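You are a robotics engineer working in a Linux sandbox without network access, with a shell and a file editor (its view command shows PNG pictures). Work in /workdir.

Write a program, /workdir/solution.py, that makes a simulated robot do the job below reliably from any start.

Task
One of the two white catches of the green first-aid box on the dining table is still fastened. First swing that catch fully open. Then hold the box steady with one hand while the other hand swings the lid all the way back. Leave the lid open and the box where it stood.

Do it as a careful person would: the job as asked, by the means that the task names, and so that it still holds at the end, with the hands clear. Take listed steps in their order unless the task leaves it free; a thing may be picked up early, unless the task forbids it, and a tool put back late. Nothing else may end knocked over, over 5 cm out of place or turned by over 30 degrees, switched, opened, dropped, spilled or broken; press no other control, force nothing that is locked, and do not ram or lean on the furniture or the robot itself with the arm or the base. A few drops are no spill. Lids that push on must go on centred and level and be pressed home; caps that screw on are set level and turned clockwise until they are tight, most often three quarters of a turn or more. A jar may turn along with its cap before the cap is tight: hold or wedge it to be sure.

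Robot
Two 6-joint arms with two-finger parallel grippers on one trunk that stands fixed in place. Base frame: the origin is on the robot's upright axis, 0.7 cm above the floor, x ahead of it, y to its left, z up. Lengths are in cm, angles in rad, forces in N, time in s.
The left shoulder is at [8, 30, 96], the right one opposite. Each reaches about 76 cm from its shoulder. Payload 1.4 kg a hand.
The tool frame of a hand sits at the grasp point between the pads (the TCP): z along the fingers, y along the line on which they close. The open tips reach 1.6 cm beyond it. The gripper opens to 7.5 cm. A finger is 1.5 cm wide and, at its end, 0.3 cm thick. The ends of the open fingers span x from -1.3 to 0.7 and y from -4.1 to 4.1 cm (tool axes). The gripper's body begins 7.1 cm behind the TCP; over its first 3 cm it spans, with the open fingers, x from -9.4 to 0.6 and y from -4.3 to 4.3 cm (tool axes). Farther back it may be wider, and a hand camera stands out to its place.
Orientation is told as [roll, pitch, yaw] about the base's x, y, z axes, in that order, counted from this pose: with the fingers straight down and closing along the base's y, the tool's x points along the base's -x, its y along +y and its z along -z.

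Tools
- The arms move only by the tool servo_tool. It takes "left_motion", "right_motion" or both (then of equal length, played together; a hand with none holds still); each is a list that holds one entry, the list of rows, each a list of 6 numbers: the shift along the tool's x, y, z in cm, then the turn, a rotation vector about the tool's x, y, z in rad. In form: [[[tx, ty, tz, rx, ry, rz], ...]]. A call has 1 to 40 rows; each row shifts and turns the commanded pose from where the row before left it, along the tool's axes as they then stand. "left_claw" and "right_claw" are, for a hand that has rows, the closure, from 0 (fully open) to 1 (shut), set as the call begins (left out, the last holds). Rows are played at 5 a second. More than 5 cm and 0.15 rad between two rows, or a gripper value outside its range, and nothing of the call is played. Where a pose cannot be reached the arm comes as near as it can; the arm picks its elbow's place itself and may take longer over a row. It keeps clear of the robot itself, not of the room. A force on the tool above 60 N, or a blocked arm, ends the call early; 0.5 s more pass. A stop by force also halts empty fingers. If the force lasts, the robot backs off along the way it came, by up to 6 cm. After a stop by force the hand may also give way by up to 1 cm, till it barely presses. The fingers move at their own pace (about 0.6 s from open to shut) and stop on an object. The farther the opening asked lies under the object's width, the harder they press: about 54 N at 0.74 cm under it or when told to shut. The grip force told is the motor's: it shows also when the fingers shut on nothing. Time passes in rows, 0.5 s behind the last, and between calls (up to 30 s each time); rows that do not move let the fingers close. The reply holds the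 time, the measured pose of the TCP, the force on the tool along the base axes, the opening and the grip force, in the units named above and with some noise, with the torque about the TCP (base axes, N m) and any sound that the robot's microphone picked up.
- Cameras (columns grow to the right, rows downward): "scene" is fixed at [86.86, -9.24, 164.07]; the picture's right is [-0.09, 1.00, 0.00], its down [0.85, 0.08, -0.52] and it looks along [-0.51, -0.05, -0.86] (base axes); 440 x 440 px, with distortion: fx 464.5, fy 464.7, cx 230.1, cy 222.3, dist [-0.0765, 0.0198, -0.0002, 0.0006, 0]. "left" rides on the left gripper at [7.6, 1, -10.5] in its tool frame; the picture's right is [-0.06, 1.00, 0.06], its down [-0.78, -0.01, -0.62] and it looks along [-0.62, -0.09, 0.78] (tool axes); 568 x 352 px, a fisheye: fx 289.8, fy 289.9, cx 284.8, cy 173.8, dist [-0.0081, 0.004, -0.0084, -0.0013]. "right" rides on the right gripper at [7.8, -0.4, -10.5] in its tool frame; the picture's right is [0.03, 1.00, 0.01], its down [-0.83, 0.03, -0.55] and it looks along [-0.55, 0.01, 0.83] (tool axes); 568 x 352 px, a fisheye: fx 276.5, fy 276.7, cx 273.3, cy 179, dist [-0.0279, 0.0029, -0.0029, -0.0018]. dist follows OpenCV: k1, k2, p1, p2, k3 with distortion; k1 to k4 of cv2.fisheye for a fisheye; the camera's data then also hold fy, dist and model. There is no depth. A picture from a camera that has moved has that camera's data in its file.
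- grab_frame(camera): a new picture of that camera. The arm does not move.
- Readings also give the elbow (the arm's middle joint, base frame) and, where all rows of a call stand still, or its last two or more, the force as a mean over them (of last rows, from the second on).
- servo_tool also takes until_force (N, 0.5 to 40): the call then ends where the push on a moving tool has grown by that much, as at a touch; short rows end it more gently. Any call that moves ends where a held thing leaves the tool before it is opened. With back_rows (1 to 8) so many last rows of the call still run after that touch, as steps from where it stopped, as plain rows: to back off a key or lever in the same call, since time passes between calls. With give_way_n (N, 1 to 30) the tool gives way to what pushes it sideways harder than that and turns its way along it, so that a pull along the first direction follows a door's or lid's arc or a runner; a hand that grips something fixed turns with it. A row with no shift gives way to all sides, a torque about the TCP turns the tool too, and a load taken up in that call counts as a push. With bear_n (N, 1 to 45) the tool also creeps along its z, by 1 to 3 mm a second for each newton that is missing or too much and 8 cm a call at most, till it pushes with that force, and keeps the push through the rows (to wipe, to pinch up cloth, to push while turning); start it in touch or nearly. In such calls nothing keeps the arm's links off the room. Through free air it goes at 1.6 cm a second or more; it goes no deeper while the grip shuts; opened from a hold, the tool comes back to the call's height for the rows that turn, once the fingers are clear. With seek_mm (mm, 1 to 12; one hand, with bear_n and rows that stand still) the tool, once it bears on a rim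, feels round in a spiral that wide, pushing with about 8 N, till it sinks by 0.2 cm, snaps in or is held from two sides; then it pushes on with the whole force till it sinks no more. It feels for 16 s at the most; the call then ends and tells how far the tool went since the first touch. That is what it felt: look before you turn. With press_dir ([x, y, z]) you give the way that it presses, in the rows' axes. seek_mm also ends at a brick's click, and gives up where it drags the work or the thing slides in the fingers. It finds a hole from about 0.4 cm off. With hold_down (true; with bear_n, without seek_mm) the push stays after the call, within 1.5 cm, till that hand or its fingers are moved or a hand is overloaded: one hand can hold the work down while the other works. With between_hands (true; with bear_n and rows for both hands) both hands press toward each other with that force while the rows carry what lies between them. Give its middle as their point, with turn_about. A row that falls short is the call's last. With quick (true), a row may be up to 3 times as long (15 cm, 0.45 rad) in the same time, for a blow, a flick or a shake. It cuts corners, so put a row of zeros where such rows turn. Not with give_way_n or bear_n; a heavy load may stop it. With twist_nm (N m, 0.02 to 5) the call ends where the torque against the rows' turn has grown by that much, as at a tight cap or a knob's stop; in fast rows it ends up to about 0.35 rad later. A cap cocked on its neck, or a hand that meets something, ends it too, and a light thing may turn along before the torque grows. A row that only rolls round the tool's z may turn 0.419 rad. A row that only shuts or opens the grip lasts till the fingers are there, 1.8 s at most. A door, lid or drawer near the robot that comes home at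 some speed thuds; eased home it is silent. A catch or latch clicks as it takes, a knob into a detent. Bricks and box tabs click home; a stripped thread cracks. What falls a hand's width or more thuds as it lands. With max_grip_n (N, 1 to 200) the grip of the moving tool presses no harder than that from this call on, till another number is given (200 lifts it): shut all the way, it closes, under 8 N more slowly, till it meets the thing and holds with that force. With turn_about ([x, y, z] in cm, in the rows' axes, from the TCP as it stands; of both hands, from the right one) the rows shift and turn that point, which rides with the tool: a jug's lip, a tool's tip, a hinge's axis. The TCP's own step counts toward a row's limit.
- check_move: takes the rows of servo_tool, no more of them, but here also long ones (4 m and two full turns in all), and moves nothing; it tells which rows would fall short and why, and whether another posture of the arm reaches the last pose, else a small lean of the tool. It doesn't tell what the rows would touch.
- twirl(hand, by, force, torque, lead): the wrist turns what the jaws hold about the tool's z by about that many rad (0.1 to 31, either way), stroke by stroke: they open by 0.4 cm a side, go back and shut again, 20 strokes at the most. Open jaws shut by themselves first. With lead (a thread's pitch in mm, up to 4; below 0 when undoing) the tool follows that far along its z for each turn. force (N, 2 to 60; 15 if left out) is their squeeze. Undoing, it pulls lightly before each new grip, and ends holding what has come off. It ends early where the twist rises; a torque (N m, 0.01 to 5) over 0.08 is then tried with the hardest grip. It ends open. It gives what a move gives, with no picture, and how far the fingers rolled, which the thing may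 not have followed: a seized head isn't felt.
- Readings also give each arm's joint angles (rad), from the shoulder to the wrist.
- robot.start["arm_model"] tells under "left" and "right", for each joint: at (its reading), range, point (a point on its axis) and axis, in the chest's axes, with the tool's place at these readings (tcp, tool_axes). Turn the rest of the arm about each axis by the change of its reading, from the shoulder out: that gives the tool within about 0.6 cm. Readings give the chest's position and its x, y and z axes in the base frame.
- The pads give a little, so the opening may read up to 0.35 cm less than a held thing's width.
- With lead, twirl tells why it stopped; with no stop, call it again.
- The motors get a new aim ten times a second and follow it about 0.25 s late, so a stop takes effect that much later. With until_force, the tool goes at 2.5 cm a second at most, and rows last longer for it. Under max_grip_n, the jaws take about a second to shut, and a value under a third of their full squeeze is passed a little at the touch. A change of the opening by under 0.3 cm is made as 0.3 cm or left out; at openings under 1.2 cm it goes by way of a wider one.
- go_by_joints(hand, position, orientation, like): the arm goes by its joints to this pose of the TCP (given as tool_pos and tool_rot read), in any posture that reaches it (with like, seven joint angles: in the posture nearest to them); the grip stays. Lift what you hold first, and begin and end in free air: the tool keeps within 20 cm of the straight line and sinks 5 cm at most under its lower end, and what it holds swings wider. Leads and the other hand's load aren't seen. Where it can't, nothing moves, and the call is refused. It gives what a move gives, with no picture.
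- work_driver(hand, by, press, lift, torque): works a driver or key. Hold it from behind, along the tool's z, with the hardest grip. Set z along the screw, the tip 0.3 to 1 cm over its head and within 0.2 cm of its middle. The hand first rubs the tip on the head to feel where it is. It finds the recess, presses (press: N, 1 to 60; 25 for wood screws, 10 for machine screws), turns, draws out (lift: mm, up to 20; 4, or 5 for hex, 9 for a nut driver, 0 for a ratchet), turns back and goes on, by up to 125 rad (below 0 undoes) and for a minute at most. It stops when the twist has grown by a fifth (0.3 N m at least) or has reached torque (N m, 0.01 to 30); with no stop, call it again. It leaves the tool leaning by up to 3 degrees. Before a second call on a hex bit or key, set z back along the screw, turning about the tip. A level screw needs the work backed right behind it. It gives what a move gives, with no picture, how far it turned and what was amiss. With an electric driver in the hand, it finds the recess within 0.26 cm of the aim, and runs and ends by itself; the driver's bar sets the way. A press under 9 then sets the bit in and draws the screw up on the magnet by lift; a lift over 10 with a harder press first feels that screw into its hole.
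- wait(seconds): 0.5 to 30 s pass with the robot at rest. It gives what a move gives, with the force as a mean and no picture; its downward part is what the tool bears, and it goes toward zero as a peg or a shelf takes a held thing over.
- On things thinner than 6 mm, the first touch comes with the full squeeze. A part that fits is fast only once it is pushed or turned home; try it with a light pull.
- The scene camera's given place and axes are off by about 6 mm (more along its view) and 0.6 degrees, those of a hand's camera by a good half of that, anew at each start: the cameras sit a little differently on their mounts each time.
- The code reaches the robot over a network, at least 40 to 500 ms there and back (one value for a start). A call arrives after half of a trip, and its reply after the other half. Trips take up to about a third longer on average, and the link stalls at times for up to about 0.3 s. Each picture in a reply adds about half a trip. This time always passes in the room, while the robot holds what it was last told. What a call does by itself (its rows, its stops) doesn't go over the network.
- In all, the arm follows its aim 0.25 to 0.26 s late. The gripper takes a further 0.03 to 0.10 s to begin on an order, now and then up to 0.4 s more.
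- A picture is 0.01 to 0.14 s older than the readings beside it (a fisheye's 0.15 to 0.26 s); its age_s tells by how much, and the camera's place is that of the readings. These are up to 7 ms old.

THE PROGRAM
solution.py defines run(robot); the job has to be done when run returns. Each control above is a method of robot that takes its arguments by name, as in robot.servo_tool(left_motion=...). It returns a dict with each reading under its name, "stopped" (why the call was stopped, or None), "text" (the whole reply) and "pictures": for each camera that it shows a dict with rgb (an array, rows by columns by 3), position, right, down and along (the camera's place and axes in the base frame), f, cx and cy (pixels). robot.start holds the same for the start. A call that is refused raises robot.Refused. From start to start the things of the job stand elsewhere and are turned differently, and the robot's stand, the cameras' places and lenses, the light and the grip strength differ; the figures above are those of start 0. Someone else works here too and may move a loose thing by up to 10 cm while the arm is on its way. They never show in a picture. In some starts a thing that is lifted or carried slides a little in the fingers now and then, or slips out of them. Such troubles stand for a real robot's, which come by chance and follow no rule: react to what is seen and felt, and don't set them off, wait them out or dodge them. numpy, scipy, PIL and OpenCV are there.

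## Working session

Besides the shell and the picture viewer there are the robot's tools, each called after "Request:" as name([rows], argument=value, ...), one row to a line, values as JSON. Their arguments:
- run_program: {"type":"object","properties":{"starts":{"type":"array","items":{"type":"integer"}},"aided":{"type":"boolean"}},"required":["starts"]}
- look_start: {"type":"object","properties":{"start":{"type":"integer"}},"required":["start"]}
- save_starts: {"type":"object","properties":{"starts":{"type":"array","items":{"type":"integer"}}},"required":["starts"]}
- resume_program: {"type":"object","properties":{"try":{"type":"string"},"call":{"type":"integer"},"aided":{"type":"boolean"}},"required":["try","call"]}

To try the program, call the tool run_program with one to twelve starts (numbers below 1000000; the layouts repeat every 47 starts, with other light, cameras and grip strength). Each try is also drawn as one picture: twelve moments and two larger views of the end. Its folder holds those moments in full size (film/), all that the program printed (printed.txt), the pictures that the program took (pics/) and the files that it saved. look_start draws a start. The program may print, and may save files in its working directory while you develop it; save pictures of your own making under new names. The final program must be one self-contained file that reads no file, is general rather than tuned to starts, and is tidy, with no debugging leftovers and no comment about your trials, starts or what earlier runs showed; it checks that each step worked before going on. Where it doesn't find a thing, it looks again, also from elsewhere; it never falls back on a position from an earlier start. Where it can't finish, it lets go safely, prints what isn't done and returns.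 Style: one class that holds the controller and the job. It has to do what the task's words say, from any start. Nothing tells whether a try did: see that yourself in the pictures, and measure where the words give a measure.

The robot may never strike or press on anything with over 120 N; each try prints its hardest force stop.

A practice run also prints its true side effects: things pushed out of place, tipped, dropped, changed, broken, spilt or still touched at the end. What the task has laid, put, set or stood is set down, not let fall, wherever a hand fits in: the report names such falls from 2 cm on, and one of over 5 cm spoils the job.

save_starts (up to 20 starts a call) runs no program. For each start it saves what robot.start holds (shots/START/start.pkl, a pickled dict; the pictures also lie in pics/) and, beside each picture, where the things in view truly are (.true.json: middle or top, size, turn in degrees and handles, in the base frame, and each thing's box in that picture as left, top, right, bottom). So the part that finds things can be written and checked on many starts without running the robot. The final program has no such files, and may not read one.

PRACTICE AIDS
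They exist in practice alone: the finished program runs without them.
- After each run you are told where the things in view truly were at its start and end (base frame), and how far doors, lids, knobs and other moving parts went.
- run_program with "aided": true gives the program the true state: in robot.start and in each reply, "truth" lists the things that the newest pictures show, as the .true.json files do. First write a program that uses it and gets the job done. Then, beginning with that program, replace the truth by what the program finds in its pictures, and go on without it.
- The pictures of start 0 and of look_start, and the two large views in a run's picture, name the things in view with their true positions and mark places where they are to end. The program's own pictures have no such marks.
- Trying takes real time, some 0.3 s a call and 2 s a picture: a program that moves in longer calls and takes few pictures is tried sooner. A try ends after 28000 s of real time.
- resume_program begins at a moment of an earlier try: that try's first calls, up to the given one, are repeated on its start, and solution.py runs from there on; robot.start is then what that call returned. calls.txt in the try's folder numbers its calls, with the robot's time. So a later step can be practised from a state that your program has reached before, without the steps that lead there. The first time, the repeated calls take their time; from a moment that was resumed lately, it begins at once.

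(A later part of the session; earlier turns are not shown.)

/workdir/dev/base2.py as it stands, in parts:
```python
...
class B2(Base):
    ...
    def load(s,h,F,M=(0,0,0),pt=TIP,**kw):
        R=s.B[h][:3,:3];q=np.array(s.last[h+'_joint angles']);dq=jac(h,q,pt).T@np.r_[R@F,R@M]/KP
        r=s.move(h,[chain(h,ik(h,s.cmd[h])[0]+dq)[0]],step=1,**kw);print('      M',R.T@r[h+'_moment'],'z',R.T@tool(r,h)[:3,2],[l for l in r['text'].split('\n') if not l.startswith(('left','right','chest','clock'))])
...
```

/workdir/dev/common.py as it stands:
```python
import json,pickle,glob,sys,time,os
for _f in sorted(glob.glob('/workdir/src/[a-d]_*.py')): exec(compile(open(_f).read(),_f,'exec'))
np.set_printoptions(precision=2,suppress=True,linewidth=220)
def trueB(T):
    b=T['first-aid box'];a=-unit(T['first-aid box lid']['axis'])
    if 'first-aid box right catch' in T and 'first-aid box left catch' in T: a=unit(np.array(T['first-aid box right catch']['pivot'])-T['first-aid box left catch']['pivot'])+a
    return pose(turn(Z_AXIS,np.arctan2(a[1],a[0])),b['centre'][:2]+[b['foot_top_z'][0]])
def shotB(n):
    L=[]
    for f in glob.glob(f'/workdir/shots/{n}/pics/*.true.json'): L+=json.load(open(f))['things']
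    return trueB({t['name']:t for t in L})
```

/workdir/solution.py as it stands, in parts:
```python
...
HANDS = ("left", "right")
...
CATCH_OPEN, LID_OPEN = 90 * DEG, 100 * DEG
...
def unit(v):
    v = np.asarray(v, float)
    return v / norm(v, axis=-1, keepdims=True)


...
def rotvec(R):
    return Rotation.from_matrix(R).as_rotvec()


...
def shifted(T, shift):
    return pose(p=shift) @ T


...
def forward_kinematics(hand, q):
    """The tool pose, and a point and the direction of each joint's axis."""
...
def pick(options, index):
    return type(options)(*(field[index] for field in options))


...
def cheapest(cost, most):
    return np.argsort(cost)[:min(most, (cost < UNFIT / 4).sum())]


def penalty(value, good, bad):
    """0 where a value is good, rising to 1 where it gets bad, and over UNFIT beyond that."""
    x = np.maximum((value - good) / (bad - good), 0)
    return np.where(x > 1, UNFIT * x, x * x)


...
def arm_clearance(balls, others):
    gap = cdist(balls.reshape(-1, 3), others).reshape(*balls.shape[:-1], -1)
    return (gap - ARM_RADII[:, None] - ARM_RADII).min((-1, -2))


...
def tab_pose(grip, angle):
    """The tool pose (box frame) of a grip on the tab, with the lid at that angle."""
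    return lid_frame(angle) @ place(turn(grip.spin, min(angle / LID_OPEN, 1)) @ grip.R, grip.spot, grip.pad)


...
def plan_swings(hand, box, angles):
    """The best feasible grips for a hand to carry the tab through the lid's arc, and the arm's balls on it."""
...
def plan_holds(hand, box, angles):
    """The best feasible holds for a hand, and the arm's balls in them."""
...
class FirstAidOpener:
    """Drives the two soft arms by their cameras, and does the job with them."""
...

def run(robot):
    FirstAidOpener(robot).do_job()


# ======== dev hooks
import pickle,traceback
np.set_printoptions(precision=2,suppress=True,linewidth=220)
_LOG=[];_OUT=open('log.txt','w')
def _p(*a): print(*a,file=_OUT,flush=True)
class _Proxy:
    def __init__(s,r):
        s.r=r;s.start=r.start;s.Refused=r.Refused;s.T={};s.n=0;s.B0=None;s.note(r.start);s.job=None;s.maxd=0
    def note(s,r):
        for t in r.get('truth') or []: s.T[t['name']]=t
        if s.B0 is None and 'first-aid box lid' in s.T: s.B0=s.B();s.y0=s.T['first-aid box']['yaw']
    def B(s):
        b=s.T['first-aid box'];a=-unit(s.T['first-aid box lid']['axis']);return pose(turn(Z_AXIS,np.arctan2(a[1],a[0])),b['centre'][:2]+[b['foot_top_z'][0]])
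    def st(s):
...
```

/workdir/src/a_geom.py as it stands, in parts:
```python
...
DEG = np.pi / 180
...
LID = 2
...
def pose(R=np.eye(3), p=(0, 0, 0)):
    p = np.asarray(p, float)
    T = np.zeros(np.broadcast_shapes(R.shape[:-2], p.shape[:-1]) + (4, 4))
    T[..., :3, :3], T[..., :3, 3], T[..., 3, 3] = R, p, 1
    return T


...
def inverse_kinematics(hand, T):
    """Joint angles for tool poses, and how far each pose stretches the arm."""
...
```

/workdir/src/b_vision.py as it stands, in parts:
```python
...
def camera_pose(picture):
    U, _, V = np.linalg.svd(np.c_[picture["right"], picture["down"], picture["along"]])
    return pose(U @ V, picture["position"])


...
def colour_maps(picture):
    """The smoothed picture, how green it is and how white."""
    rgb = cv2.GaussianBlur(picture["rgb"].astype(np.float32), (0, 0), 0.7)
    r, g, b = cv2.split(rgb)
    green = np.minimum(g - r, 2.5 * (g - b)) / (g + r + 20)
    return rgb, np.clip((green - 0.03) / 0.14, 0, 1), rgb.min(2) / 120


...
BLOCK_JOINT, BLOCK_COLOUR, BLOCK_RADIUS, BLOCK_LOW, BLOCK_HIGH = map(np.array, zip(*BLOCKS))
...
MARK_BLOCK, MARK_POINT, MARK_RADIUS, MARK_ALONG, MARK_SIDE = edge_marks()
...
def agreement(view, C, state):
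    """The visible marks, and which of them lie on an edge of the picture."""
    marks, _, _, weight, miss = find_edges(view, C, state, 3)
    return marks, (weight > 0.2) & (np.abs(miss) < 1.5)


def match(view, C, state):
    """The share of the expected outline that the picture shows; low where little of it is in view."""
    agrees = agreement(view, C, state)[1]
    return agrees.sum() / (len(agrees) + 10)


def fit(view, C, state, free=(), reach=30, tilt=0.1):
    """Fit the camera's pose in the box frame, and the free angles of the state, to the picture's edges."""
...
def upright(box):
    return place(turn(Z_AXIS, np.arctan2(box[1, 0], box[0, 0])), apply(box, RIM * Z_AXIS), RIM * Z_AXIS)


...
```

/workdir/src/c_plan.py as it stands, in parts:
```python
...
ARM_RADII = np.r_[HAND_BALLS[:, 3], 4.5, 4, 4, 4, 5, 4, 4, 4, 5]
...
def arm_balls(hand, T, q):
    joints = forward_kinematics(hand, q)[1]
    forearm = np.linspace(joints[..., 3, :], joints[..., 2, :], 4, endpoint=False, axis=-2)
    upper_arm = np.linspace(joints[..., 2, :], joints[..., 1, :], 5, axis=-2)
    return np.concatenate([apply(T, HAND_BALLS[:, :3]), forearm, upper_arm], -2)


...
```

```bash
cd /workdir && ls runs/017_start28/film runs/017_start28/pics | head -60; tail -3 runs/017_start8/calls.txt | cut -c1-300; dev/L 017_start9 33
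```

```text
runs/017_start28/film:
00_0s.png
01_6s.png
02_18s.png
03_24s.png
04_29s.png
05_35s.png
06_49s.png
07_54s.png
08_54s.png
09_59s.png
10_72s.png
11_72s.png

runs/017_start28/pics:
000_left.json
000_left.png
000_right.json
000_right.png
000_scene.json
000_scene.png
002_right.json
002_right.png
010_right.json
010_right.png
013_right.json
013_right.png
027_right.json
027_right.png
032_right.json
032_right.png
041_right.json
041_right.png
044_scene.json
044_scene.png
047_right.json
047_right.png
050_right.json
050_right.png
056_right.json
056_right.png
058_right.json
058_right.png
14 19.8 s servo_tool
15 22.9 s servo_tool
16 26.6 s servo_tool
PLAN pry right z [0.26 -0.27 -0.93] y [0. 0.96 -0.28] x [-0.97 -0.07 -0.25]
 33 50.1 r [-25.05 -0.19 12.37] dq [-2 -3 -3 11 -4 6] F [6 0 0] w 7.49 7.49 lid[-0.0] 
find_box
open_lid
PLAN lid right w 0.6 z [0.89 0.16 -0.42] x [-0.17 0.98 -0.] spin [13.75 -37.77 19.18] tip [-0.82 -9.23 7.51] hold [-10. 10.16 4.5] z [0.49 -0.59 -0.64] crack 100
take_tab right
 35 55.6 r [-4.39 -10.6 11.99] dq [-3 16 -10 -11 -8 6] F [-6 2 1] w 7.49 3.0 lid[-0.0] 
 LOC 9 r 0.83 116 tip [-3.96 -10.16 11.92] jump [0.44 0.44 -0.06] err [-0.1 0.7 -0.1] [0.9 -2.7 -2.1] 
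 37 57.8 r [-0.86 -10.64 7.96] dq [2 19 -19 17 4 -7] F [-5 1 1] w 7.49 3.0 lid[-0.0] 
 LOC 10 r 0.77 71 tip [-0.93 -10.86 7.91] jump [-0.07 -0.22 -0.05] err [0. 0.5 -0.2] [1.3 -2.9 -1.1] 
 39 59.2 r [-0.98 -9.2 6.94] dq [4 -13 6 -9 7 -1] F [6 -1 -2] w 7.49 3.0 lid[-0.0] 
 40 60.2 r [-0.82 -9.11 7.5] dq [3 -9 0 -8 4 3] F [1 -1 -2] w 7.49 3.0 lid[-0.0] 
 41 61.2 r [-0.87 -9.19 7.5] dq [1 -3 -2 -12 1 9] F [-1 0 0] w 7.49 3.0 lid[-0.0] 
 LOC 11 r 0.81 70 tip [-0.75 -9.22 7.46] jump [0.12 -0.03 -0.04] err [0.1 0.5 -0.2] [1. -2.5 -1.9] 
 43 64.1 r [-0.71 -9.14 7.75] dq [1 -1 -5 -2 12 -4] F [4 -2 0] w 7.49 1.48 lid[0.0] box [0.2 0.1 0.] 0 0
brace_box left
 44 69.7 l [-11.93 12.59 9.7] dq [2 6 0 -10 9 -10] F [-2 5 1] w 7.49 1.01 lid[0.4] box [0.2 0.1 0.] 0 0
 LOC 12 l 0.92 134 tip [-10.92 12.19 9.33] jump [1.01 -0.4 -0.38] err [1. 0.4 -0.4] [-0. 2.3 6.1] 
 46 71.5 l [-11. 11.86 9.5] dq [2 6 0 7 7 0] F [0 1 1] w 0.0 1.01 lid[0.4] box [0.2 0.1 0.] 0 0
 47 73.4 l [-10.12 10.84 4.97] dq [-3 10 6 -4 -10 3] F [0 -2 2] w 0.0 1.01 lid[0.4] box [0.2 0.1 0.] 0 0
 48 74.4 l [-10.01 10.97 4.56] dq [-4 13 -1 4 -11 7] F [-2 4 2] w 0.0 1.01 lid[0.4] box [0.2 0.1 0.] 0 0
 LOC 13 l 0.90 107 tip [-10.11 10.98 4.6] jump [-0.1 0.01 0.04] err [0.9 0.3 -0.3] [0.2 2.3 6.3] 
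 50 75.5 l [-9.86 10.31 4.14] dq [-3 13 -10 2 -8 1] F [-3 6 2] w 0.0 1.01 lid[0.4] box [0.2 0.1 0.] 0 0
 51 76.5 l [-10.05 9.94 4.47] dq [-1 9 0 -8 -3 -5] F [-2 5 2] w 0.0 1.01 lid[0.4] box [0.2 0.1 0.] 0 0
 LOC 14 l 0.89 104 tip [-10.05 9.92 4.42] jump [0. -0.02 -0.06] err [0.9 0.3 -0.4] [0.1 2.4 6.2] 
carry_lid right 0 1.7976891295541595
 54 86.5 r [-0.94 12.52 24.07] dq [5 -12 13 -15 -24 -9] F [4 0 0] w 0.0 0.66 lid[99.7] box [0.3 -0. 0.] 1 0
 58 88.7 r [-0.91 12.82 24.13] dq [1 -9 7 -9 -17 -10] F [5 0 2] w 0.0 3.08 lid[99.7] box [0.3 -0. 0.] 1 0
 59 90.9 r [-5.97 12.6 27.46] dq [-5 0 -3 5 -5 -2] F [-5 0 -4] w 0.0 3.08 lid[99.7] box [0.3 -0. 0.] 1 0
 60 92.6 l [-10.2 10. 4.2] dq [-1 10 -3 -10 10 -5] F [-2 4 2] w 2.61 3.08 lid[99.7] box [0.9 -0.6 0.] 1 0
 61 94.8 l [-12.93 13.36 7.58] dq [3 -15 3 10 8 4] F [2 -5 -1] w 2.61 3.08 lid[99.7] box [0.9 -0.6 0.] 1 0
```

View /workdir/runs/017_start28/film.png

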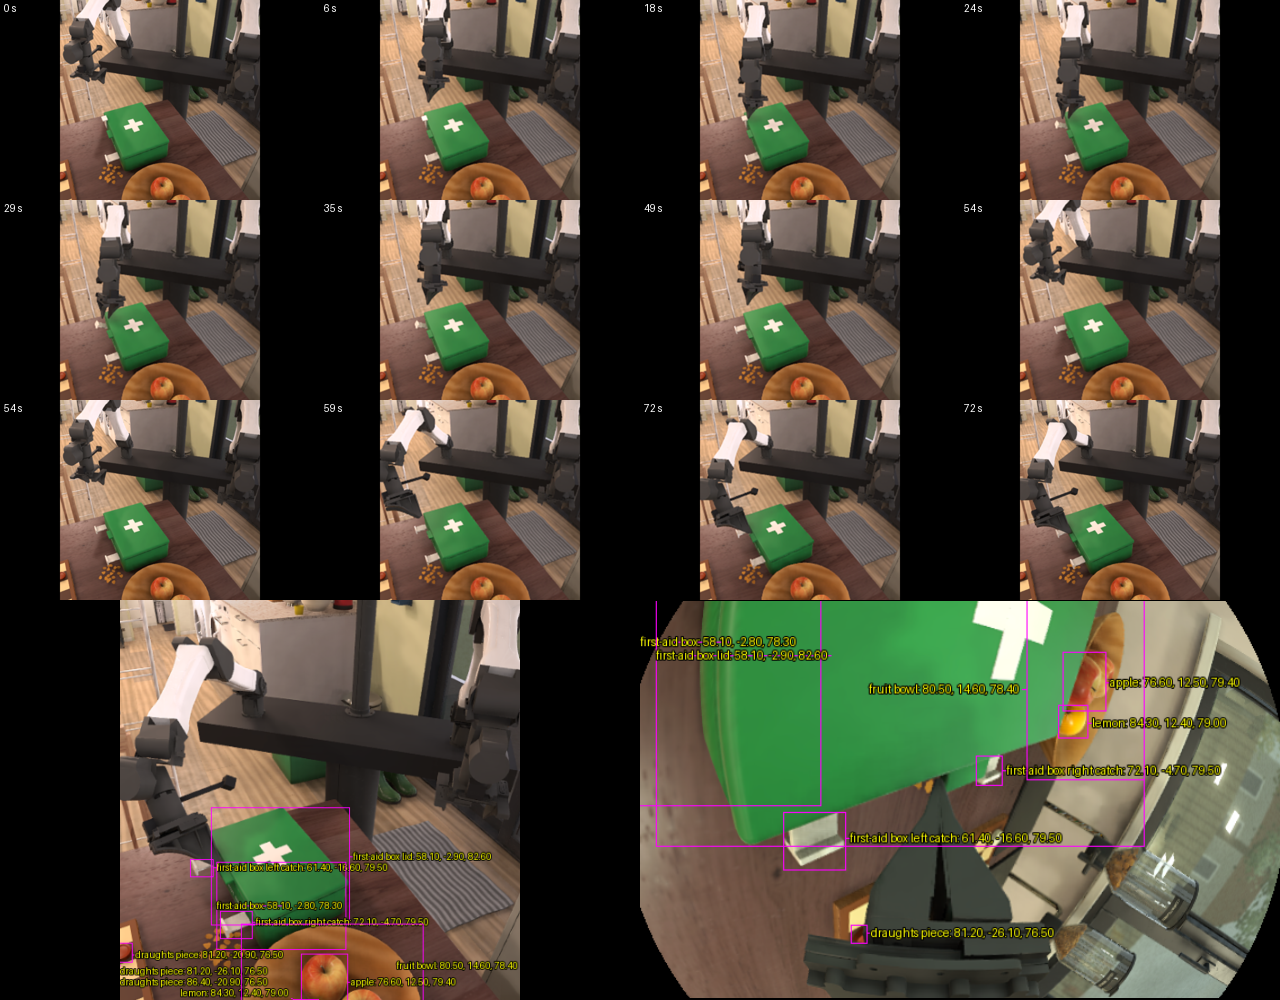

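```bash
cd /workdir && cat > dev/a1.py <<'E'
exec(open('/workdir/dev/common.py').read())
def meas(r,h):
    return pose(Rotation.from_euler("xyz", r[f"{h}_tool_rot"]).as_matrix() @ np.diag([-1.0, 1, -1]), r[f"{h}_tool_pos"])
def balls(r,h):
    T=meas(r,h);return arm_balls(h,T,inverse_kinematics(h,T)[0])
for run in ['016_start0','017_start39','017_start15','017_start9']:
    L=pickle.load(open(f'runs/{run}/log.pkl','rb'))
    out=[]
    for i,e in enumerate(L):
        a,b=balls(e['read'],'left'),balls(e['read'],'right')
        g=cdist(a,b)-ARM_RADII[:,None]-ARM_RADII
        if g.min()<8: out.append((e['n'],round(g.min(),1),tuple(map(int,np.unravel_index(g.argmin(),g.shape)))))
    print(run,*out)
    if run.endswith('15'): continue
    for e in L[-3:]:
        v=dict(e['view']);v['maps']=colour_maps(v)
        C=e.get('guess',inv(e['box'])@camera_pose(v))
        C2,st=fit(v,C,e['state0'],[LID],20 if 'guess' in e else 12,0.1 if 'guess' in e else 0.01)
        print('  ',e['cam'],'%.2f'%match(v,C2,st),np.bincount(BLOCK_JOINT[MARK_BLOCK[agreement(v,C2,st)[0]]],minlength=4),st/DEG,e['T']['first-aid box lid']['now'],(inv(e['box'])@upright(camera_pose(v)@inv(C2)))[:3,3] if e['cam']=='scene' else '')
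B=np.array([shotB(n) for n in range(40)])
print(B[:,:3,3].min(0),B[:,:3,3].max(0))
print([(n,int(B[n,0,3]),int(B[n,1,3]),int(np.arctan2(B[n,1,0],B[n,0,0])/DEG)) for n in range(40)])
E
python3 dev/a1.py; cat dev/p1.py
```

```text
016_start0
   scene 0.83 [34 44 64 61] [90.   90.   99.59] 99.2 [-0.03  0.91 -0.03]
   right 0.88 [ 0  0 72  0] [90.   90.   99.89] 99.2 
   left 0.82 [ 0 20  0 54] [ 90.  90. 100.] 99.2 
017_start39
   scene 0.94 [ 56  56 127 135] [90.   90.   99.49] 99.3 [ 0.08  0.08 -0.04]
   left 0.91 [  0   0 105   0] [90.   90.   99.16] 99.3 
   right 0.88 [ 1 36 39 91] [90.   90.   99.31] 99.3 
017_start15 (49, np.float64(4.6), (21, 11)) (55, np.float64(7.2), (21, 15)) (58, np.float64(7.3), (14, 4))
017_start9 (55, np.float64(6.5), (9, 14)) (56, np.float64(6.5), (9, 14)) (57, np.float64(6.5), (9, 14))
   scene 0.95 [ 56  57 101 125] [ 90.    90.   100.33] 99.7 [ 0.27  0.05 -0.03]
   right 0.72 [ 0  0 44  0] [90.   90.   99.92] 99.7 
   left 0.88 [ 0  0 51 25] [90.   90.   99.12] 99.7 
[ 43.8 -12.9  74. ] [59.5 13.7 75.9]
[(0, 50, -12, -20), (1, 50, 0, -177), (2, 50, 0, 172), (3, 45, 2, -111), (4, 49, 11, -168), (5, 46, -2, 158), (6, 54, 9, -34), (7, 47, 2, 148), (8, 54, 4, 84), (9, 56, -12, 45), (10, 51, -2, 63), (11, 54, -1, -27), (12, 59, 1, 52), (13, 54, -1, -178), (14, 47, 2, 34), (15, 47, 10, 167), (16, 48, 6, 118), (17, 57, -2, -113), (18, 57, -5, 168), (19, 51, 10, 151), (20, 53, 2, 70), (21, 54, 10, 42), (22, 52, 8, -179), (23, 54, 2, 41), (24, 51, 10, -84), (25, 53, 6, 53), (26, 53, -4, 130), (27, 59, -11, -59), (28, 57, -4, 43), (29, 54, -7, 26), (30, 56, -5, -57), (31, 43, 0, -28), (32, 51, 13, 88), (33, 50, 4, 84), (34, 47, 10, 56), (35, 52, -6, -157), (36, 56, 2, -143), (37, 45, 5, 46), (38, 55, -10, 148), (39, 43, 5, 22)]
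exec(open('/workdir/dev/common.py').read())
for n in range(40):
    B=shotB(n);t=time.time();r=plan_lid(B);p=plan_pry(B,0)
    print(n,B[:2,3].round(),int(np.degrees(np.arctan2(-B[1,1],-B[0,1]))),p[0][0],p[1][:3,2],end=' | ')
    if r: print(r[0][0],r[1].width,'z',r[1].R[:,2],'spin',(r[1].spin/DEG).round(),'%.1f'%r[1].cost,'hold',apply(r[3].pinch,TIP)[:2],'z',r[3].pinch[:3,2],'crack %.0f'%(r[3].crack/DEG),'%.1f'%r[3].cost,'%.1fs'%(time.time()-t))
    else: print('NONE')
```

```bash
cd /workdir && cat > dev/mkprobe.py <<'E'
exec(open('/workdir/dev/common.py').read())
rng=np.random.default_rng(0)
angles=np.linspace(0,LID_OPEN,11);P=[]
for n in range(40):
    B=shotB(n);plans=[]
    for sw,ho in itertools.permutations(HANDS):
        grips,sb=plan_swings(sw,B,angles)
        if not len(sb): continue
        for hold,hb in plan_holds(ho,B,angles):
            cl=arm_clearance(sb,hb);c=hold.cost+grips.cost+3*penalty(cl.min(1),7,2)
            for i in cheapest(c,3): plans.append((c[i],sw,pick(grips,i),ho,hold,cl[i].argmin(),cl[i].min()))
    plans.sort(key=lambda p:p[0])
    near=[p for p in plans[:120] if p[6]<9]
    print(n,'%.1f'%plans[0][6],end='; ')
    for k in ([0]+list(rng.integers(len(near),size=4)) if near else []):
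        c,sw,g,ho,hold,a,cl=near[k]
        Ts,Th=B@tab_pose(g,angles[a]),B@hold.pinch
        bs,bh=[arm_balls(h,T,inverse_kinematics(h,T)[0]) for h,T in((sw,Ts),(ho,Th))]
        gap=cdist(bs,bh)-ARM_RADII[:,None]-ARM_RADII;i,j=np.unravel_index(gap.argmin(),gap.shape)
        d=unit(bs[i]-bh[j]);t=(cl-np.linspace(9,-3,31))[:,None]/2
        P.append(dict(n=n,k=int(k),paths={sw:shifted(Ts,-t*d),ho:shifted(Th,t*d)}))
print(len(P))
pickle.dump(P,open('/workdir/dev/probes.pkl','wb'))
src=''.join(open(f).read() for f in sorted(glob.glob('/workdir/src/[a-d]_*.py')))
data=[{h:[p['paths'][h][0].round(5).tolist(),p['paths'][h][-1,:3,3].round(4).tolist()] for h in HANDS} for p in P]
open('/workdir/solution.py','w').write(src+'''
DATA=%r
def run(robot):
    import pickle
    j=FirstAidOpener(robot);out=[]
    for p in DATA:
        k={}
        for h in HANDS:
            T=np.array(p[h][0]);q=inverse_kinematics(h,np.array([j.aim[h],T]))[0]
            path=forward_kinematics(h,np.linspace(*q,10)[1:])[0]
            path=np.concatenate([[j.aim[h]],path,pose(path[-1,:3,:3],np.linspace(T[:3,3],p[h][1],31))])
            st=inv(path[:-1])@path[1:]
            k[h+'_motion']=[np.c_[st[:,:3,3],rotvec(st[:,:3,:3])].tolist()]
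        try: r=robot.check_move(**k);out.append({a:b for a,b in r.items() if a!='pictures'})
        except Exception as e: out.append(repr(e))
    pickle.dump(out,open('out.pkl','wb'));print(str(out[0])[:700])
'''%data)
E
python3 dev/mkprobe.py
```

```text
0 10.1; 1 6.4; 2 6.4; 3 17.4; 4 7.1; 5 7.7; 6 9.6; 7 8.9; 8 11.1; 9 6.5; 10 17.1; 11 9.5; 12 6.5; 13 3.9; 14 9.0; 15 2.7; 16 19.5; 17 15.5; 18 3.9; 19 6.2; 20 10.2; 21 7.6; 22 4.7; 23 2.3; 24 10.0; 25 8.9; 26 8.9; 27 10.0; 28 2.1; 29 4.4; 30 10.0; 31 13.2; 32 9.9; 33 8.9; 34 9.0; 35 9.5; 36 9.5; 37 9.0; 38 7.6; 39 9.1; 165
```

Request:
run_program(starts=[0], aided=true)

```text
start 0: the program ran to its end; ended at 43 s after 165 calls; force stops 0; side effects: none; picture: runs/018_start0/film.png
truly, at the start (base frame, cm): first-aid box left catch middle [39.4, -18.5, 81.8], turned to 0.0 degrees (shut 0.0, open 90.0); first-aid box middle [50.0, -12.9, 77.8], turned -21.0 degrees; first-aid box lid middle [50.0, -13.0, 82.0], turned to -0.0 degrees (shut 0.0, open 100.0); first-aid box right catch middle [53.4, -26.7, 79.0], turned to 90.0 degrees (shut 0.0, open 90.0); saline bottle middle [42.8, -14.5, 77.6], turned -21.0 degrees; saline bottle middle [39.7, -13.3, 77.6], turned -21.0 degrees; bandage roll middle [47.4, -7.3, 77.2]; bandage roll middle [43.1, -5.6, 77.2]; plaster pack middle [56.7, -12.2, 75.9], turned -18.0 degrees; right charger bay spring contact middle [43.3, 61.0, 83.5], slid to -0.0 (shut 0.0, open 0.3); battery charger middle [42.8, 64.6, 82.8], turned -48.0 degrees; draughts piece middle [78.4, -29.6, 75.9], turned 125.0 degrees; draughts piece middle [79.0, -24.4, 75.9], turned 125.0 degrees; apple middle [76.7, 9.7, 78.9], turned 137.0 degrees
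truly, at the end (base frame, cm): first-aid box left catch middle [39.4, -18.5, 81.8], turned to 0.0 degrees (shut 0.0, open 90.0); first-aid box middle [50.0, -12.9, 77.8], turned -21.0 degrees; first-aid box lid middle [50.0, -13.0, 82.0], turned to -0.0 degrees (shut 0.0, open 100.0); first-aid box right catch middle [53.4, -26.7, 79.0], turned to 90.0 degrees (shut 0.0, open 90.0); saline bottle middle [42.8, -14.5, 77.6], turned -21.0 degrees; saline bottle middle [39.7, -13.3, 77.6], turned -21.0 degrees; bandage roll middle [47.4, -7.3, 77.2]; bandage roll middle [43.1, -5.6, 77.2]; plaster pack middle [56.7, -12.2, 75.9], turned -18.0 degrees; right charger bay spring contact middle [43.3, 61.0, 83.5], slid to -0.0 (shut 0.0, open 0.3); battery charger middle [42.8, 64.6, 82.8], turned -48.0 degrees; draughts piece middle [78.4, -29.6, 75.9], turned 125.0 degrees; draughts piece middle [79.0, -24.4, 75.9], turned 125.0 degrees; apple middle [76.7, 9.7, 78.9], turned 137.0 degrees
truly, parts that move: first-aid box left catch turns from 0 (shut) to 90 (open) degrees: 0 at the start, 0 to 0 on the way, 0 at the end; first-aid box lid turns from 0 (shut) to 100 (open) degrees: -0 at the start, -0 to -0 on the way, -0 at the end; first-aid box right catch turns from 0 (shut) to 90 (open) degrees: 90 at the start, 90 to 90 on the way, 90 at the end; right charger bay spring contact slides from 0 (shut) to 3 (open) mm: -0 at the start, -0 to -0 on the way, -0 at the end
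{'stopped': None, 'text': 'every row is in reach', 'every row is in reach': '', 'truth': [{'name': 'first-aid box left catch', 'centre': [39.4, -18.5, 81.8], 'handles': [[39.1, -19.1, 83.1]], 'moves': 'turns', 'axis': [0.94, -0.35, 0.0], 'pivot': [39.4, -18.5, 79.0], 'now': 0.0, 'shut_open': [0.0, 90.0]}, {'name': 'first-aid box', 'centre': [50.0, -12.9, 77.8], 'size': [25.0, 17.0, 7.0], 'yaw': -21.0, 'tilt': 0, 'foot_top_z': [74.3, 81.3]}, {'name': 'first-aid box lid', 'centre': [50.0, -13.0, 82.0], 'handles': [[46.7, -21.7, 82.0]], 'moves': 'turns', 'axis': [-0.94, 0.35, 0.0], 'pivot': [53.1, -4.8, 81.5], 'now': -0.0, 'shut_open': [0.0, 100.0]}, {'name': 'first-aid box right catch', 'centr
```

```bash
cd /workdir && cat > dev/a2.py <<'E'
exec(open('/workdir/dev/common.py').read())
import re,collections
P=pickle.load(open('dev/probes.pkl','rb'));O=pickle.load(open('runs/018_start0/out.pkl','rb'))
print([o['text'][:420] for o in O if 'meet' in o['text']][0])
D=collections.defaultdict(list);free=0;other=[]
for p,o in zip(P,O):
    t=o['text']
    m=re.findall(r'row (\d+): the arm would meet the other',t)
    if not m and 'every' not in t: other.append((p['n'],t[:200]));continue
    r=min(map(int,m)) if m else 41
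    k=int(np.clip(r-10,0,30))
    b=[arm_balls(h,p['paths'][h][k],inverse_kinematics(h,p['paths'][h][k])[0]) for h in HANDS]
    g=cdist(*b)-ARM_RADII[:,None]-ARM_RADII
    D[tuple(sorted(map(int,np.unravel_index(g.argmin(),g.shape))))].append('%d:%.1f%s'%(p['n'],g.min(),'' if m else 'free'))
for k in sorted(D): print(k,*D[k])
print(len(other),other[:5])
E
python3 dev/a2.py
```

```text
left hand would fall short: row 7 (row 7: the arm would meet the other arm; short by 5.1 cm and 0.175 rad; another posture of the arm reaches the last pose)
right hand would fall short: row 7 (row 7: the arm would meet the other arm; short by 2.9 cm and 0.14 rad; another posture of the arm reaches the last pose)
(0, 2) 14:-3.0free 14:-3.0free 21:-3.0free 21:-3.0free 39:-3.0free
(0, 7) 5:-3.0free 5:-3.0free 5:-3.0free 7:-3.0free 7:-3.0free 18:-3.0free 26:-3.0free 26:-3.0free 26:-3.0free 26:-3.0free 38:-3.0free 38:-3.0free
(1, 2) 35:-3.0free 35:-3.0free 36:-3.0free 36:-3.0free 36:-3.0free 36:-3.0free 36:-3.0free
(1, 6) 34:-1.8free 37:-1.8free
(1, 7) 7:-3.0free 26:-3.0free
(2, 3) 35:-2.4free
(2, 4) 35:-3.0free 35:-3.0free
(2, 5) 14:-3.0free 14:-3.0free 14:-3.0free 21:-3.0free 21:-3.0free 25:-3.0free 25:-3.0free 25:-3.0free 25:-3.0free 32:-3.0free 32:-3.0free 33:-3.0free 33:-3.0free 33:-3.0free 33:-3.0free 34:-3.0free 34:-3.0free 34:-3.0free 34:-3.0free 37:-3.0free 37:-3.0free 37:-3.0free 37:-3.0free 39:-3.0free
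(2, 6) 21:-3.0free 25:-3.0free 32:-3.0free 32:-3.0free 32:-3.0free 33:-3.0free
(2, 14) 2:8.6
(4, 14) 2:-3.0free 4:-3.0free 4:-3.0free 13:-3.0free 13:-3.0free 15:-3.0free 18:-3.0free 18:-3.0free 19:-3.0free 19:-3.0free 19:-3.0free 19:-3.0free 22:-3.0free 22:-3.0free 22:-3.0free 22:-3.0free 22:-3.0free
(5, 7) 1:-3.0free 1:-3.0free 1:-3.0free 1:-3.0free 1:-3.0free 2:-3.0free 2:-3.0free 5:-3.0free 5:-3.0free 7:-3.0free 7:-3.0free 13:-3.0free 13:-3.0free 18:-3.0free 38:-3.0free 38:-3.0free 38:-3.0free
(6, 7) 0:-3.0free 6:-3.0free 6:-3.0free 6:-3.0free 6:-3.0free 11:-3.0free 11:-3.0free 11:-3.0free 11:-3.0free 27:-3.0free 30:-3.0free 30:-3.0free 30:-3.0free
(6, 14) 2:-3.0free 28:-3.0free
(7, 8) 27:-2.1free 27:-2.4free 30:-2.4free 30:-2.1free
(7, 9) 6:-3.0free 11:-3.0free 27:-3.0free 27:-3.0free
(8, 14) 12:7.8
(9, 14) 0:-3.0free 0:-3.0free 0:-3.0free 9:-3.0free 9:-3.0free 9:-3.0free 9:-3.0free 9:-3.0free 12:-3.0free 12:-3.0free 12:-3.0free 12:-3.0free 23:-3.0free 23:-3.0free 28:-3.0free 28:-3.0free 29:-3.0free 29:-3.0free 29:-3.0free 39:-3.0free 39:-3.0free 39:-3.0free
(11, 14) 4:-3.0free
(11, 17) 18:-0.6free
(14, 15) 4:-2.5free 4:-2.4free 10:8.8 10:8.8 10:8.8 10:8.8 10:8.9 15:-2.8free 15:-2.9free 15:-2.9free 28:-2.7free 28:-2.7free
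(15, 17) 13:-0.7free 23:6.0
(15, 19) 23:6.0 23:4.9
(15, 20) 29:7.4
(15, 21) 0:8.6 15:4.3 19:7.0
1 [(29, "left hand would fall short: row 38, 39, 40 (row 38: the arm can't take that pose from this posture; short by 0.4 cm and 0.0 rad; no clear posture reaches the last pose from here; it does with the tool")]
```

```bash
cd /workdir && cat > dev/a2.py <<'E'
exec(open('/workdir/dev/common.py').read())
import re,collections
P=pickle.load(open('dev/probes.pkl','rb'));O=pickle.load(open('runs/018_start0/out.pkl','rb'))
S=pickle.load(open('shots/0/start.pkl','rb'))
def meas(r,h):
    return pose(Rotation.from_euler("xyz", r[f"{h}_tool_rot"]).as_matrix() @ np.diag([-1.0, 1, -1]), r[f"{h}_tool_pos"])
for p,o in zip(P,O):
    t=o['text']
    if 'meet' not in t: continue
    print(p['n'],p['k'],re.sub(r'hand would fall short: |the arm would meet the other arm; |; (another|no clear)[^)]*','',t).replace('\n',' | '))
    paths={h:np.concatenate([forward_kinematics(h,np.linspace(*inverse_kinematics(h,np.array([meas(S,h),p['paths'][h][0]]))[0],10)[1:])[0],p['paths'][h]]) for h in HANDS}
    r=int(re.search(r'row (\d+)',t).group(1))
    for k in (r-2,r-1,9):
        b=[arm_balls(h,paths[h][k],inverse_kinematics(h,paths[h][k])[0]) for h in HANDS]
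        g=cdist(*b)-ARM_RADII[:,None]-ARM_RADII;g[14]=g[:,14]=99
        print('     row',k+1,'%.1f'%g.min(),tuple(map(int,np.unravel_index(g.argmin(),g.shape))),end='')
    print()
print('free ones:')
for p,o in zip(P,O):
    if 'every' in o['text']:
        b=[arm_balls(h,p['paths'][h][-1],inverse_kinematics(h,p['paths'][h][-1])[0]) for h in HANDS]
        g=cdist(*b)-ARM_RADII[:,None]-ARM_RADII;g[12:15]=99;g[:,12:15]=99;g[:10]=99;g[:,:10]=99
        if g.min()<3: print(p['n'],'%.1f'%g.min(),tuple(map(int,np.unravel_index(g.argmin(),g.shape))),end='; ')
E
python3 dev/a2.py
```

```text
0 5 left row 7 (row 7: short by 5.1 cm and 0.175 rad) | right row 7 (row 7: short by 2.9 cm and 0.14 rad)
     row 6 7.2 (9, 5)     row 7 8.5 (9, 5)     row 10 8.6 (15, 21)
2 97 left row 8 (row 8: short by 3.7 cm and 0.07 rad)
     row 7 7.9 (13, 11)     row 8 9.5 (13, 15)     row 10 12.3 (13, 15)
10 0 left row 6, 7 (row 6: short by 3.3 cm and 0.122 rad) | right row 6 (row 6: short by 1.2 cm and 0.052 rad)
     row 5 8.6 (15, 9)     row 6 3.3 (15, 8)     row 10 10.7 (15, 13)
10 0 left row 6, 7 (row 6: short by 3.3 cm and 0.122 rad) | right row 6 (row 6: short by 1.2 cm and 0.052 rad)
     row 5 8.6 (15, 9)     row 6 3.3 (15, 8)     row 10 10.7 (15, 13)
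10 2 left row 6, 7 (row 6: short by 3.3 cm and 0.122 rad) | right row 6 (row 6: short by 1.2 cm and 0.052 rad)
     row 5 8.6 (15, 9)     row 6 3.3 (15, 8)     row 10 10.7 (15, 13)
10 0 left row 6, 7 (row 6: short by 3.3 cm and 0.122 rad) | right row 6 (row 6: short by 1.2 cm and 0.052 rad)
     row 5 8.6 (15, 9)     row 6 3.3 (15, 8)     row 10 10.7 (15, 13)
10 1 left row 6 (row 6: short by 3.6 cm and 0.122 rad) | right row 6 (row 6: short by 1.2 cm and 0.052 rad)
     row 5 7.4 (15, 9)     row 6 2.6 (15, 8)     row 10 10.8 (15, 21)
12 1 left row 7 (row 7: short by 1.0 cm and 0.052 rad) | right row 7 (row 7: short by 3.0 cm and 0.105 rad)
     row 6 8.6 (11, 7)     row 7 7.2 (15, 7)     row 10 10.7 (15, 13)
15 20 left row 6, 7, 8 (row 6: short by 0.6 cm and 0.017 rad) | right row 6, 7, 8 (row 6: short by 2.4 cm and 0.07 rad)
     row 5 11.3 (2, 11)     row 6 5.7 (2, 11)     row 10 4.3 (21, 15)
19 22 left row 6 (row 6: short by 4.0 cm and 0.07 rad) | right row 6 (row 6: short by 3.9 cm and 0.122 rad)
     row 5 8.1 (2, 11)     row 6 4.0 (0, 11)     row 10 7.0 (21, 15)
23 19 left row 5, 6 (row 5: short by 2.3 cm and 0.07 rad) | right row 5, 6 (row 5: short by 0.8 cm and 0.017 rad)
     row 4 12.3 (11, 9)     row 5 3.6 (11, 8)     row 10 6.0 (19, 15)
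23 22 left row 7 (row 7: short by 1.8 cm and 0.052 rad) | right row 7 (row 7: short by 1.1 cm and 0.035 rad)
     row 6 6.1 (11, 13)     row 7 1.9 (10, 13)     row 10 6.0 (15, 17)
23 33 left row 7, 8 (row 7: short by 1.9 cm and 0.052 rad) | right row 7, 8 (row 7: short by 1.2 cm and 0.035 rad)
     row 6 10.4 (11, 13)     row 7 7.8 (11, 13)     row 10 4.9 (15, 19)
29 0 left row 6, 7, 8 (row 6: short by 4.7 cm and 0.14 rad) | right row 6, 7 (row 6: short by 4.2 cm and 0.087 rad)
     row 5 7.3 (11, 7)     row 6 3.2 (15, 7)     row 10 7.4 (15, 20)
free ones:
0 2.0 (10, 10); 1 1.4 (10, 11); 1 1.4 (10, 11); 1 1.4 (10, 11); 1 1.5 (10, 11); 1 1.5 (10, 11); 2 1.4 (10, 11); 2 2.0 (10, 11); 5 2.4 (10, 10); 5 2.8 (10, 10); 5 2.3 (10, 11); 5 2.6 (10, 11); 5 2.2 (10, 10); 6 2.4 (10, 10); 6 2.2 (10, 10); 6 1.8 (10, 10); 6 2.1 (10, 10); 6 2.4 (10, 10); 7 2.5 (10, 11); 7 1.9 (10, 10); 7 2.4 (10, 11); 7 2.6 (10, 10); 11 2.5 (10, 10); 11 2.5 (10, 10); 11 2.0 (10, 10); 11 1.8 (10, 10); 11 2.6 (10, 10); 13 0.7 (10, 11); 13 -0.7 (15, 17); 13 1.4 (10, 11); 14 2.9 (10, 10); 14 2.6 (10, 10); 14 2.6 (11, 10); 14 2.5 (10, 10); 18 1.3 (10, 11); 18 -0.6 (11, 17); 18 2.3 (10, 10); 21 2.6 (10, 10); 21 2.3 (10, 10); 21 2.6 (10, 10); 21 2.2 (11, 10); 21 1.6 (11, 10); 25 2.0 (10, 10); 25 2.6 (10, 10); 25 2.8 (10, 10); 26 2.7 (10, 10); 26 2.6 (10, 10); 26 2.4 (10, 10); 27 2.5 (10, 10); 27 2.1 (10, 10); 27 2.8 (10, 10); 27 2.2 (10, 10); 27 1.8 (10, 10); 30 2.5 (10, 10); 30 2.5 (10, 10); 30 2.4 (10, 10); 30 2.2 (10, 10); 30 2.8 (10, 10); 32 3.0 (10, 10); 32 2.4 (10, 10); 32 2.2 (10, 10); 32 2.1 (10, 10); 33 2.9 (10, 10); 33 2.0 (10, 10); 33 2.9 (10, 10); 34 2.8 (10, 10); 34 2.4 (10, 10); 34 2.5 (10, 10); 34 2.5 (10, 10); 35 2.5 (10, 10); 35 2.0 (10, 10); 35 2.0 (10, 10); 35 2.0 (10, 10); 35 2.3 (10, 10);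 36 2.5 (10, 10); 36 2.1 (10, 10); 36 2.6 (10, 10); 36 2.1 (10, 10); 36 2.5 (10, 10); 37 2.8 (10, 10); 37 2.4 (10, 10); 37 2.5 (10, 10); 37 2.8 (10, 10); 38 2.6 (10, 10); 38 1.6 (10, 11); 38 2.7 (10, 10); 38 2.4 (10, 11); 38 2.0 (10, 11); 39 2.3 (10, 10); 
```

View /workdir/runs/017_start15/film.png

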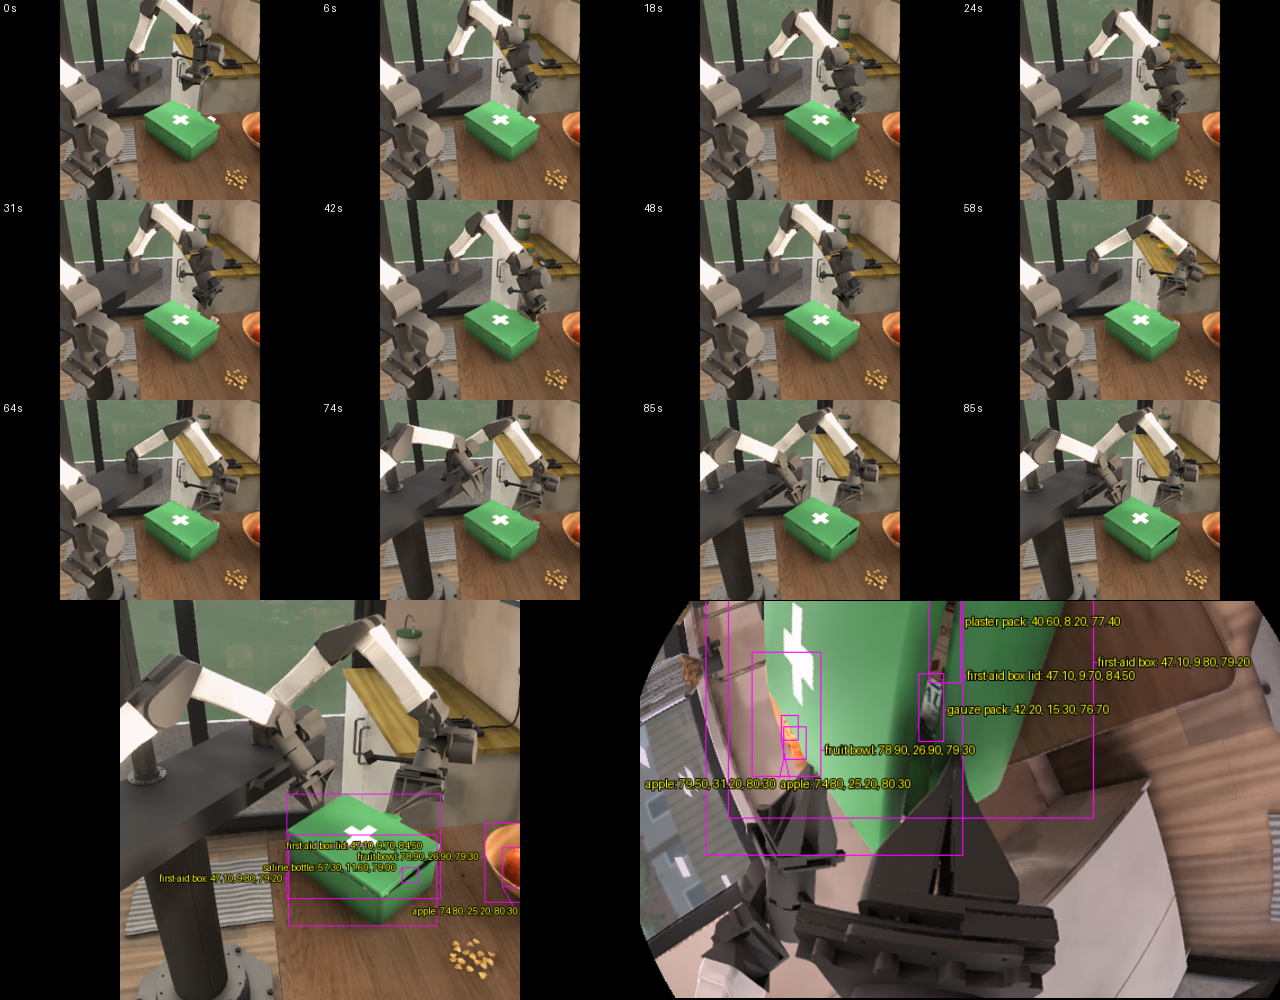

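```bash
cd /workdir && python3 - <<'E'
s=open('dev/mkprobe.py').read()
s=s.replace("t=(cl-np.linspace(9,-3,31))[:,None]/2","t=(cl-np.linspace(10,-3,14))[:,None]")
s=s.replace("{sw:shifted(Ts,-t*d),ho:shifted(Th,t*d)}","{sw:shifted(Ts,0*t*d),ho:shifted(Th,t*d)}")
s=s.replace("size=4","size=2")
s=s.replace("path=forward_kinematics(h,np.linspace(*q,10)[1:])[0]","""qq=np.linspace(*q,10)[1:];qq[:,0]=q[0,0];q2=np.tile(q[1],(8,1));q2[:,0]=np.linspace(q[0,0],q[1,0],9)[1:];path=forward_kinematics(h,np.r_[qq,q2])[0]""")
s=s.replace("p[h][1],31)","p[h][1],14)").replace("print(str(out[0])[:700])","0")
open('dev/mkprobe.py','w').write(s)
E
python3 dev/mkprobe.py >/dev/null
```

```text
(no output)
```

Request:
run_program(starts=[0], aided=true)

```text
start 0: the program ran to its end; ended at 26 s after 99 calls; force stops 0; side effects: none; picture: runs/019_start0/film.png
truly, at the start (base frame, cm): first-aid box left catch middle [39.4, -18.5, 81.8], turned to 0.0 degrees (shut 0.0, open 90.0); first-aid box middle [50.0, -12.9, 77.8], turned -21.0 degrees; first-aid box lid middle [50.0, -13.0, 82.0], turned to -0.0 degrees (shut 0.0, open 100.0); first-aid box right catch middle [53.4, -26.7, 79.0], turned to 90.0 degrees (shut 0.0, open 90.0); saline bottle middle [42.8, -14.5, 77.6], turned -21.0 degrees; saline bottle middle [39.7, -13.3, 77.6], turned -21.0 degrees; bandage roll middle [47.4, -7.3, 77.2]; bandage roll middle [43.1, -5.6, 77.2]; plaster pack middle [56.7, -12.2, 75.9], turned -18.0 degrees; right charger bay spring contact middle [43.3, 61.0, 83.5], slid to -0.0 (shut 0.0, open 0.3); battery charger middle [42.8, 64.6, 82.8], turned -48.0 degrees; draughts piece middle [78.4, -29.6, 75.9], turned 125.0 degrees; draughts piece middle [79.0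, -24.4, 75.9], turned 125.0 degrees; apple middle [76.7, 9.7, 78.9], turned 137.0 degrees
truly, at the end (base frame, cm): first-aid box left catch middle [39.4, -18.5, 81.8], turned to 0.0 degrees (shut 0.0, open 90.0); first-aid box middle [50.0, -12.9, 77.8], turned -21.0 degrees; first-aid box lid middle [50.0, -13.0, 82.0], turned to -0.0 degrees (shut 0.0, open 100.0); first-aid box right catch middle [53.4, -26.7, 79.0], turned to 90.0 degrees (shut 0.0, open 90.0); saline bottle middle [42.8, -14.5, 77.6], turned -21.0 degrees; saline bottle middle [39.7, -13.3, 77.6], turned -21.0 degrees; bandage roll middle [47.4, -7.3, 77.2]; bandage roll middle [43.1, -5.6, 77.2]; plaster pack middle [56.7, -12.2, 75.9], turned -18.0 degrees; right charger bay spring contact middle [43.3, 61.0, 83.5], slid to -0.0 (shut 0.0, open 0.3); battery charger middle [42.8, 64.6, 82.8], turned -48.0 degrees; draughts piece middle [78.4, -29.6, 75.9], turned 125.0 degrees; draughts piece middle [79.0, -24.4, 75.9], turned 125.0 degrees; apple middle [76.7, 9.7, 78.9], turned 137.0 degrees
truly, parts that move: first-aid box left catch turns from 0 (shut) to 90 (open) degrees: 0 at the start, 0 to 0 on the way, 0 at the end; first-aid box lid turns from 0 (shut) to 100 (open) degrees: -0 at the start, -0 to -0 on the way, -0 at the end; first-aid box right catch turns from 0 (shut) to 90 (open) degrees: 90 at the start, 90 to 90 on the way, 90 at the end; right charger bay spring contact slides from 0 (shut) to 3 (open) mm: -0 at the start, -0 to -0 on the way, -0 at the end
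```

```bash
cd /workdir && cat > dev/a2.py <<'E'
exec(open('/workdir/dev/common.py').read())
import re,collections
P=pickle.load(open('dev/probes.pkl','rb'));O=pickle.load(open('runs/019_start0/out.pkl','rb'))
D=collections.defaultdict(list);free=0;other=[]
for p,o in zip(P,O):
    t=o['text']
    m=re.findall(r'row (\d+): the arm would meet the other arm; short by ([\d.]+)',t)
    if not m and 'every' not in t: other.append((p['n'],t[:100]));continue
    r=min(int(x[0]) for x in m) if m else 41
    if r<18: other.append((p['n'],r));continue
    k=int(np.clip(r-18,0,13))
    b=[arm_balls(h,p['paths'][h][k],inverse_kinematics(h,p['paths'][h][k])[0]) for h in HANDS]
    g=cdist(*b)-ARM_RADII[:,None]-ARM_RADII
    D[tuple(sorted(map(int,np.unravel_index(g.argmin(),g.shape))))].append('%d:%.1f%s'%(p['n'],g.min(),'+'+m[0][1] if m else 'f'))
for k in sorted(D): print(k,*sorted(set(D[k])))
print(len(other),other[:8])
E
python3 dev/a2.py
```

```text
(0, 2) 37:-3.0f
(0, 7) 26:-3.0f 38:-3.0f 5:-3.0f 7:-3.0f
(1, 2) 35:-3.0+0.5 35:-3.0+0.9 36:-3.0+0.8 36:-3.0+1.3
(1, 6) 34:-1.8f 39:-1.8f
(1, 7) 26:-3.0f 38:-3.0+1.2
(2, 3) 36:-2.4f
(2, 4) 35:-3.0+0.3
(2, 5) 14:-3.0f 21:-3.0f 25:-3.0f 32:-3.0f 33:-3.0f 34:-3.0f 37:-3.0f 39:-3.0f
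(2, 6) 33:-3.0f 34:-3.0f
(4, 14) 13:-3.0f 15:-3.0f 18:-3.0f 19:-3.0f 22:-3.0f 4:-3.0f
(5, 7) 13:1.0+0.8 18:-1.0+0.4 1:-1.0+0.4 1:-1.0+0.5 1:-1.0+0.8 2:-1.0+0.6 2:-1.0+0.9 2:0.0+0.9 5:-2.0+0.9 7:-3.0f
(6, 7) 11:-2.0+0.4 11:-3.0+0.5 27:-3.0f 30:-3.0f 6:-3.0+0.4
(7, 8) 11:-2.8f 30:-2.4f 6:-2.4f
(7, 9) 30:-3.0f
(9, 14) 0:-3.0f 12:-3.0f 23:-3.0f 29:-3.0f 39:-3.0f 9:-3.0f
(11, 17) 18:2.0+0.5
(14, 15) 10:-2.2+0.5 28:-2.4+1.1
(14, 16) 29:0.9+1.2
11 [(0, 'left hand would fall short: row 30, 31 (row 30: the arm is stretched; short by 0.6 cm and 0.0 rad; n'), (10, 14), (15, "right hand would fall short: row 30, 31 (row 30: the arm can't take that pose from this posture; sho"), (19, 'right hand would fall short: row 29, 30, 31 (row 29: the arm is stretched; short by 0.4 cm and 0.0 r'), (19, 'right hand would fall short: row 29, 30, 31 (row 29: the arm is stretched; short by 0.5 cm and 0.0 r'), (23, 15), (23, 15), (28, 15)]
```

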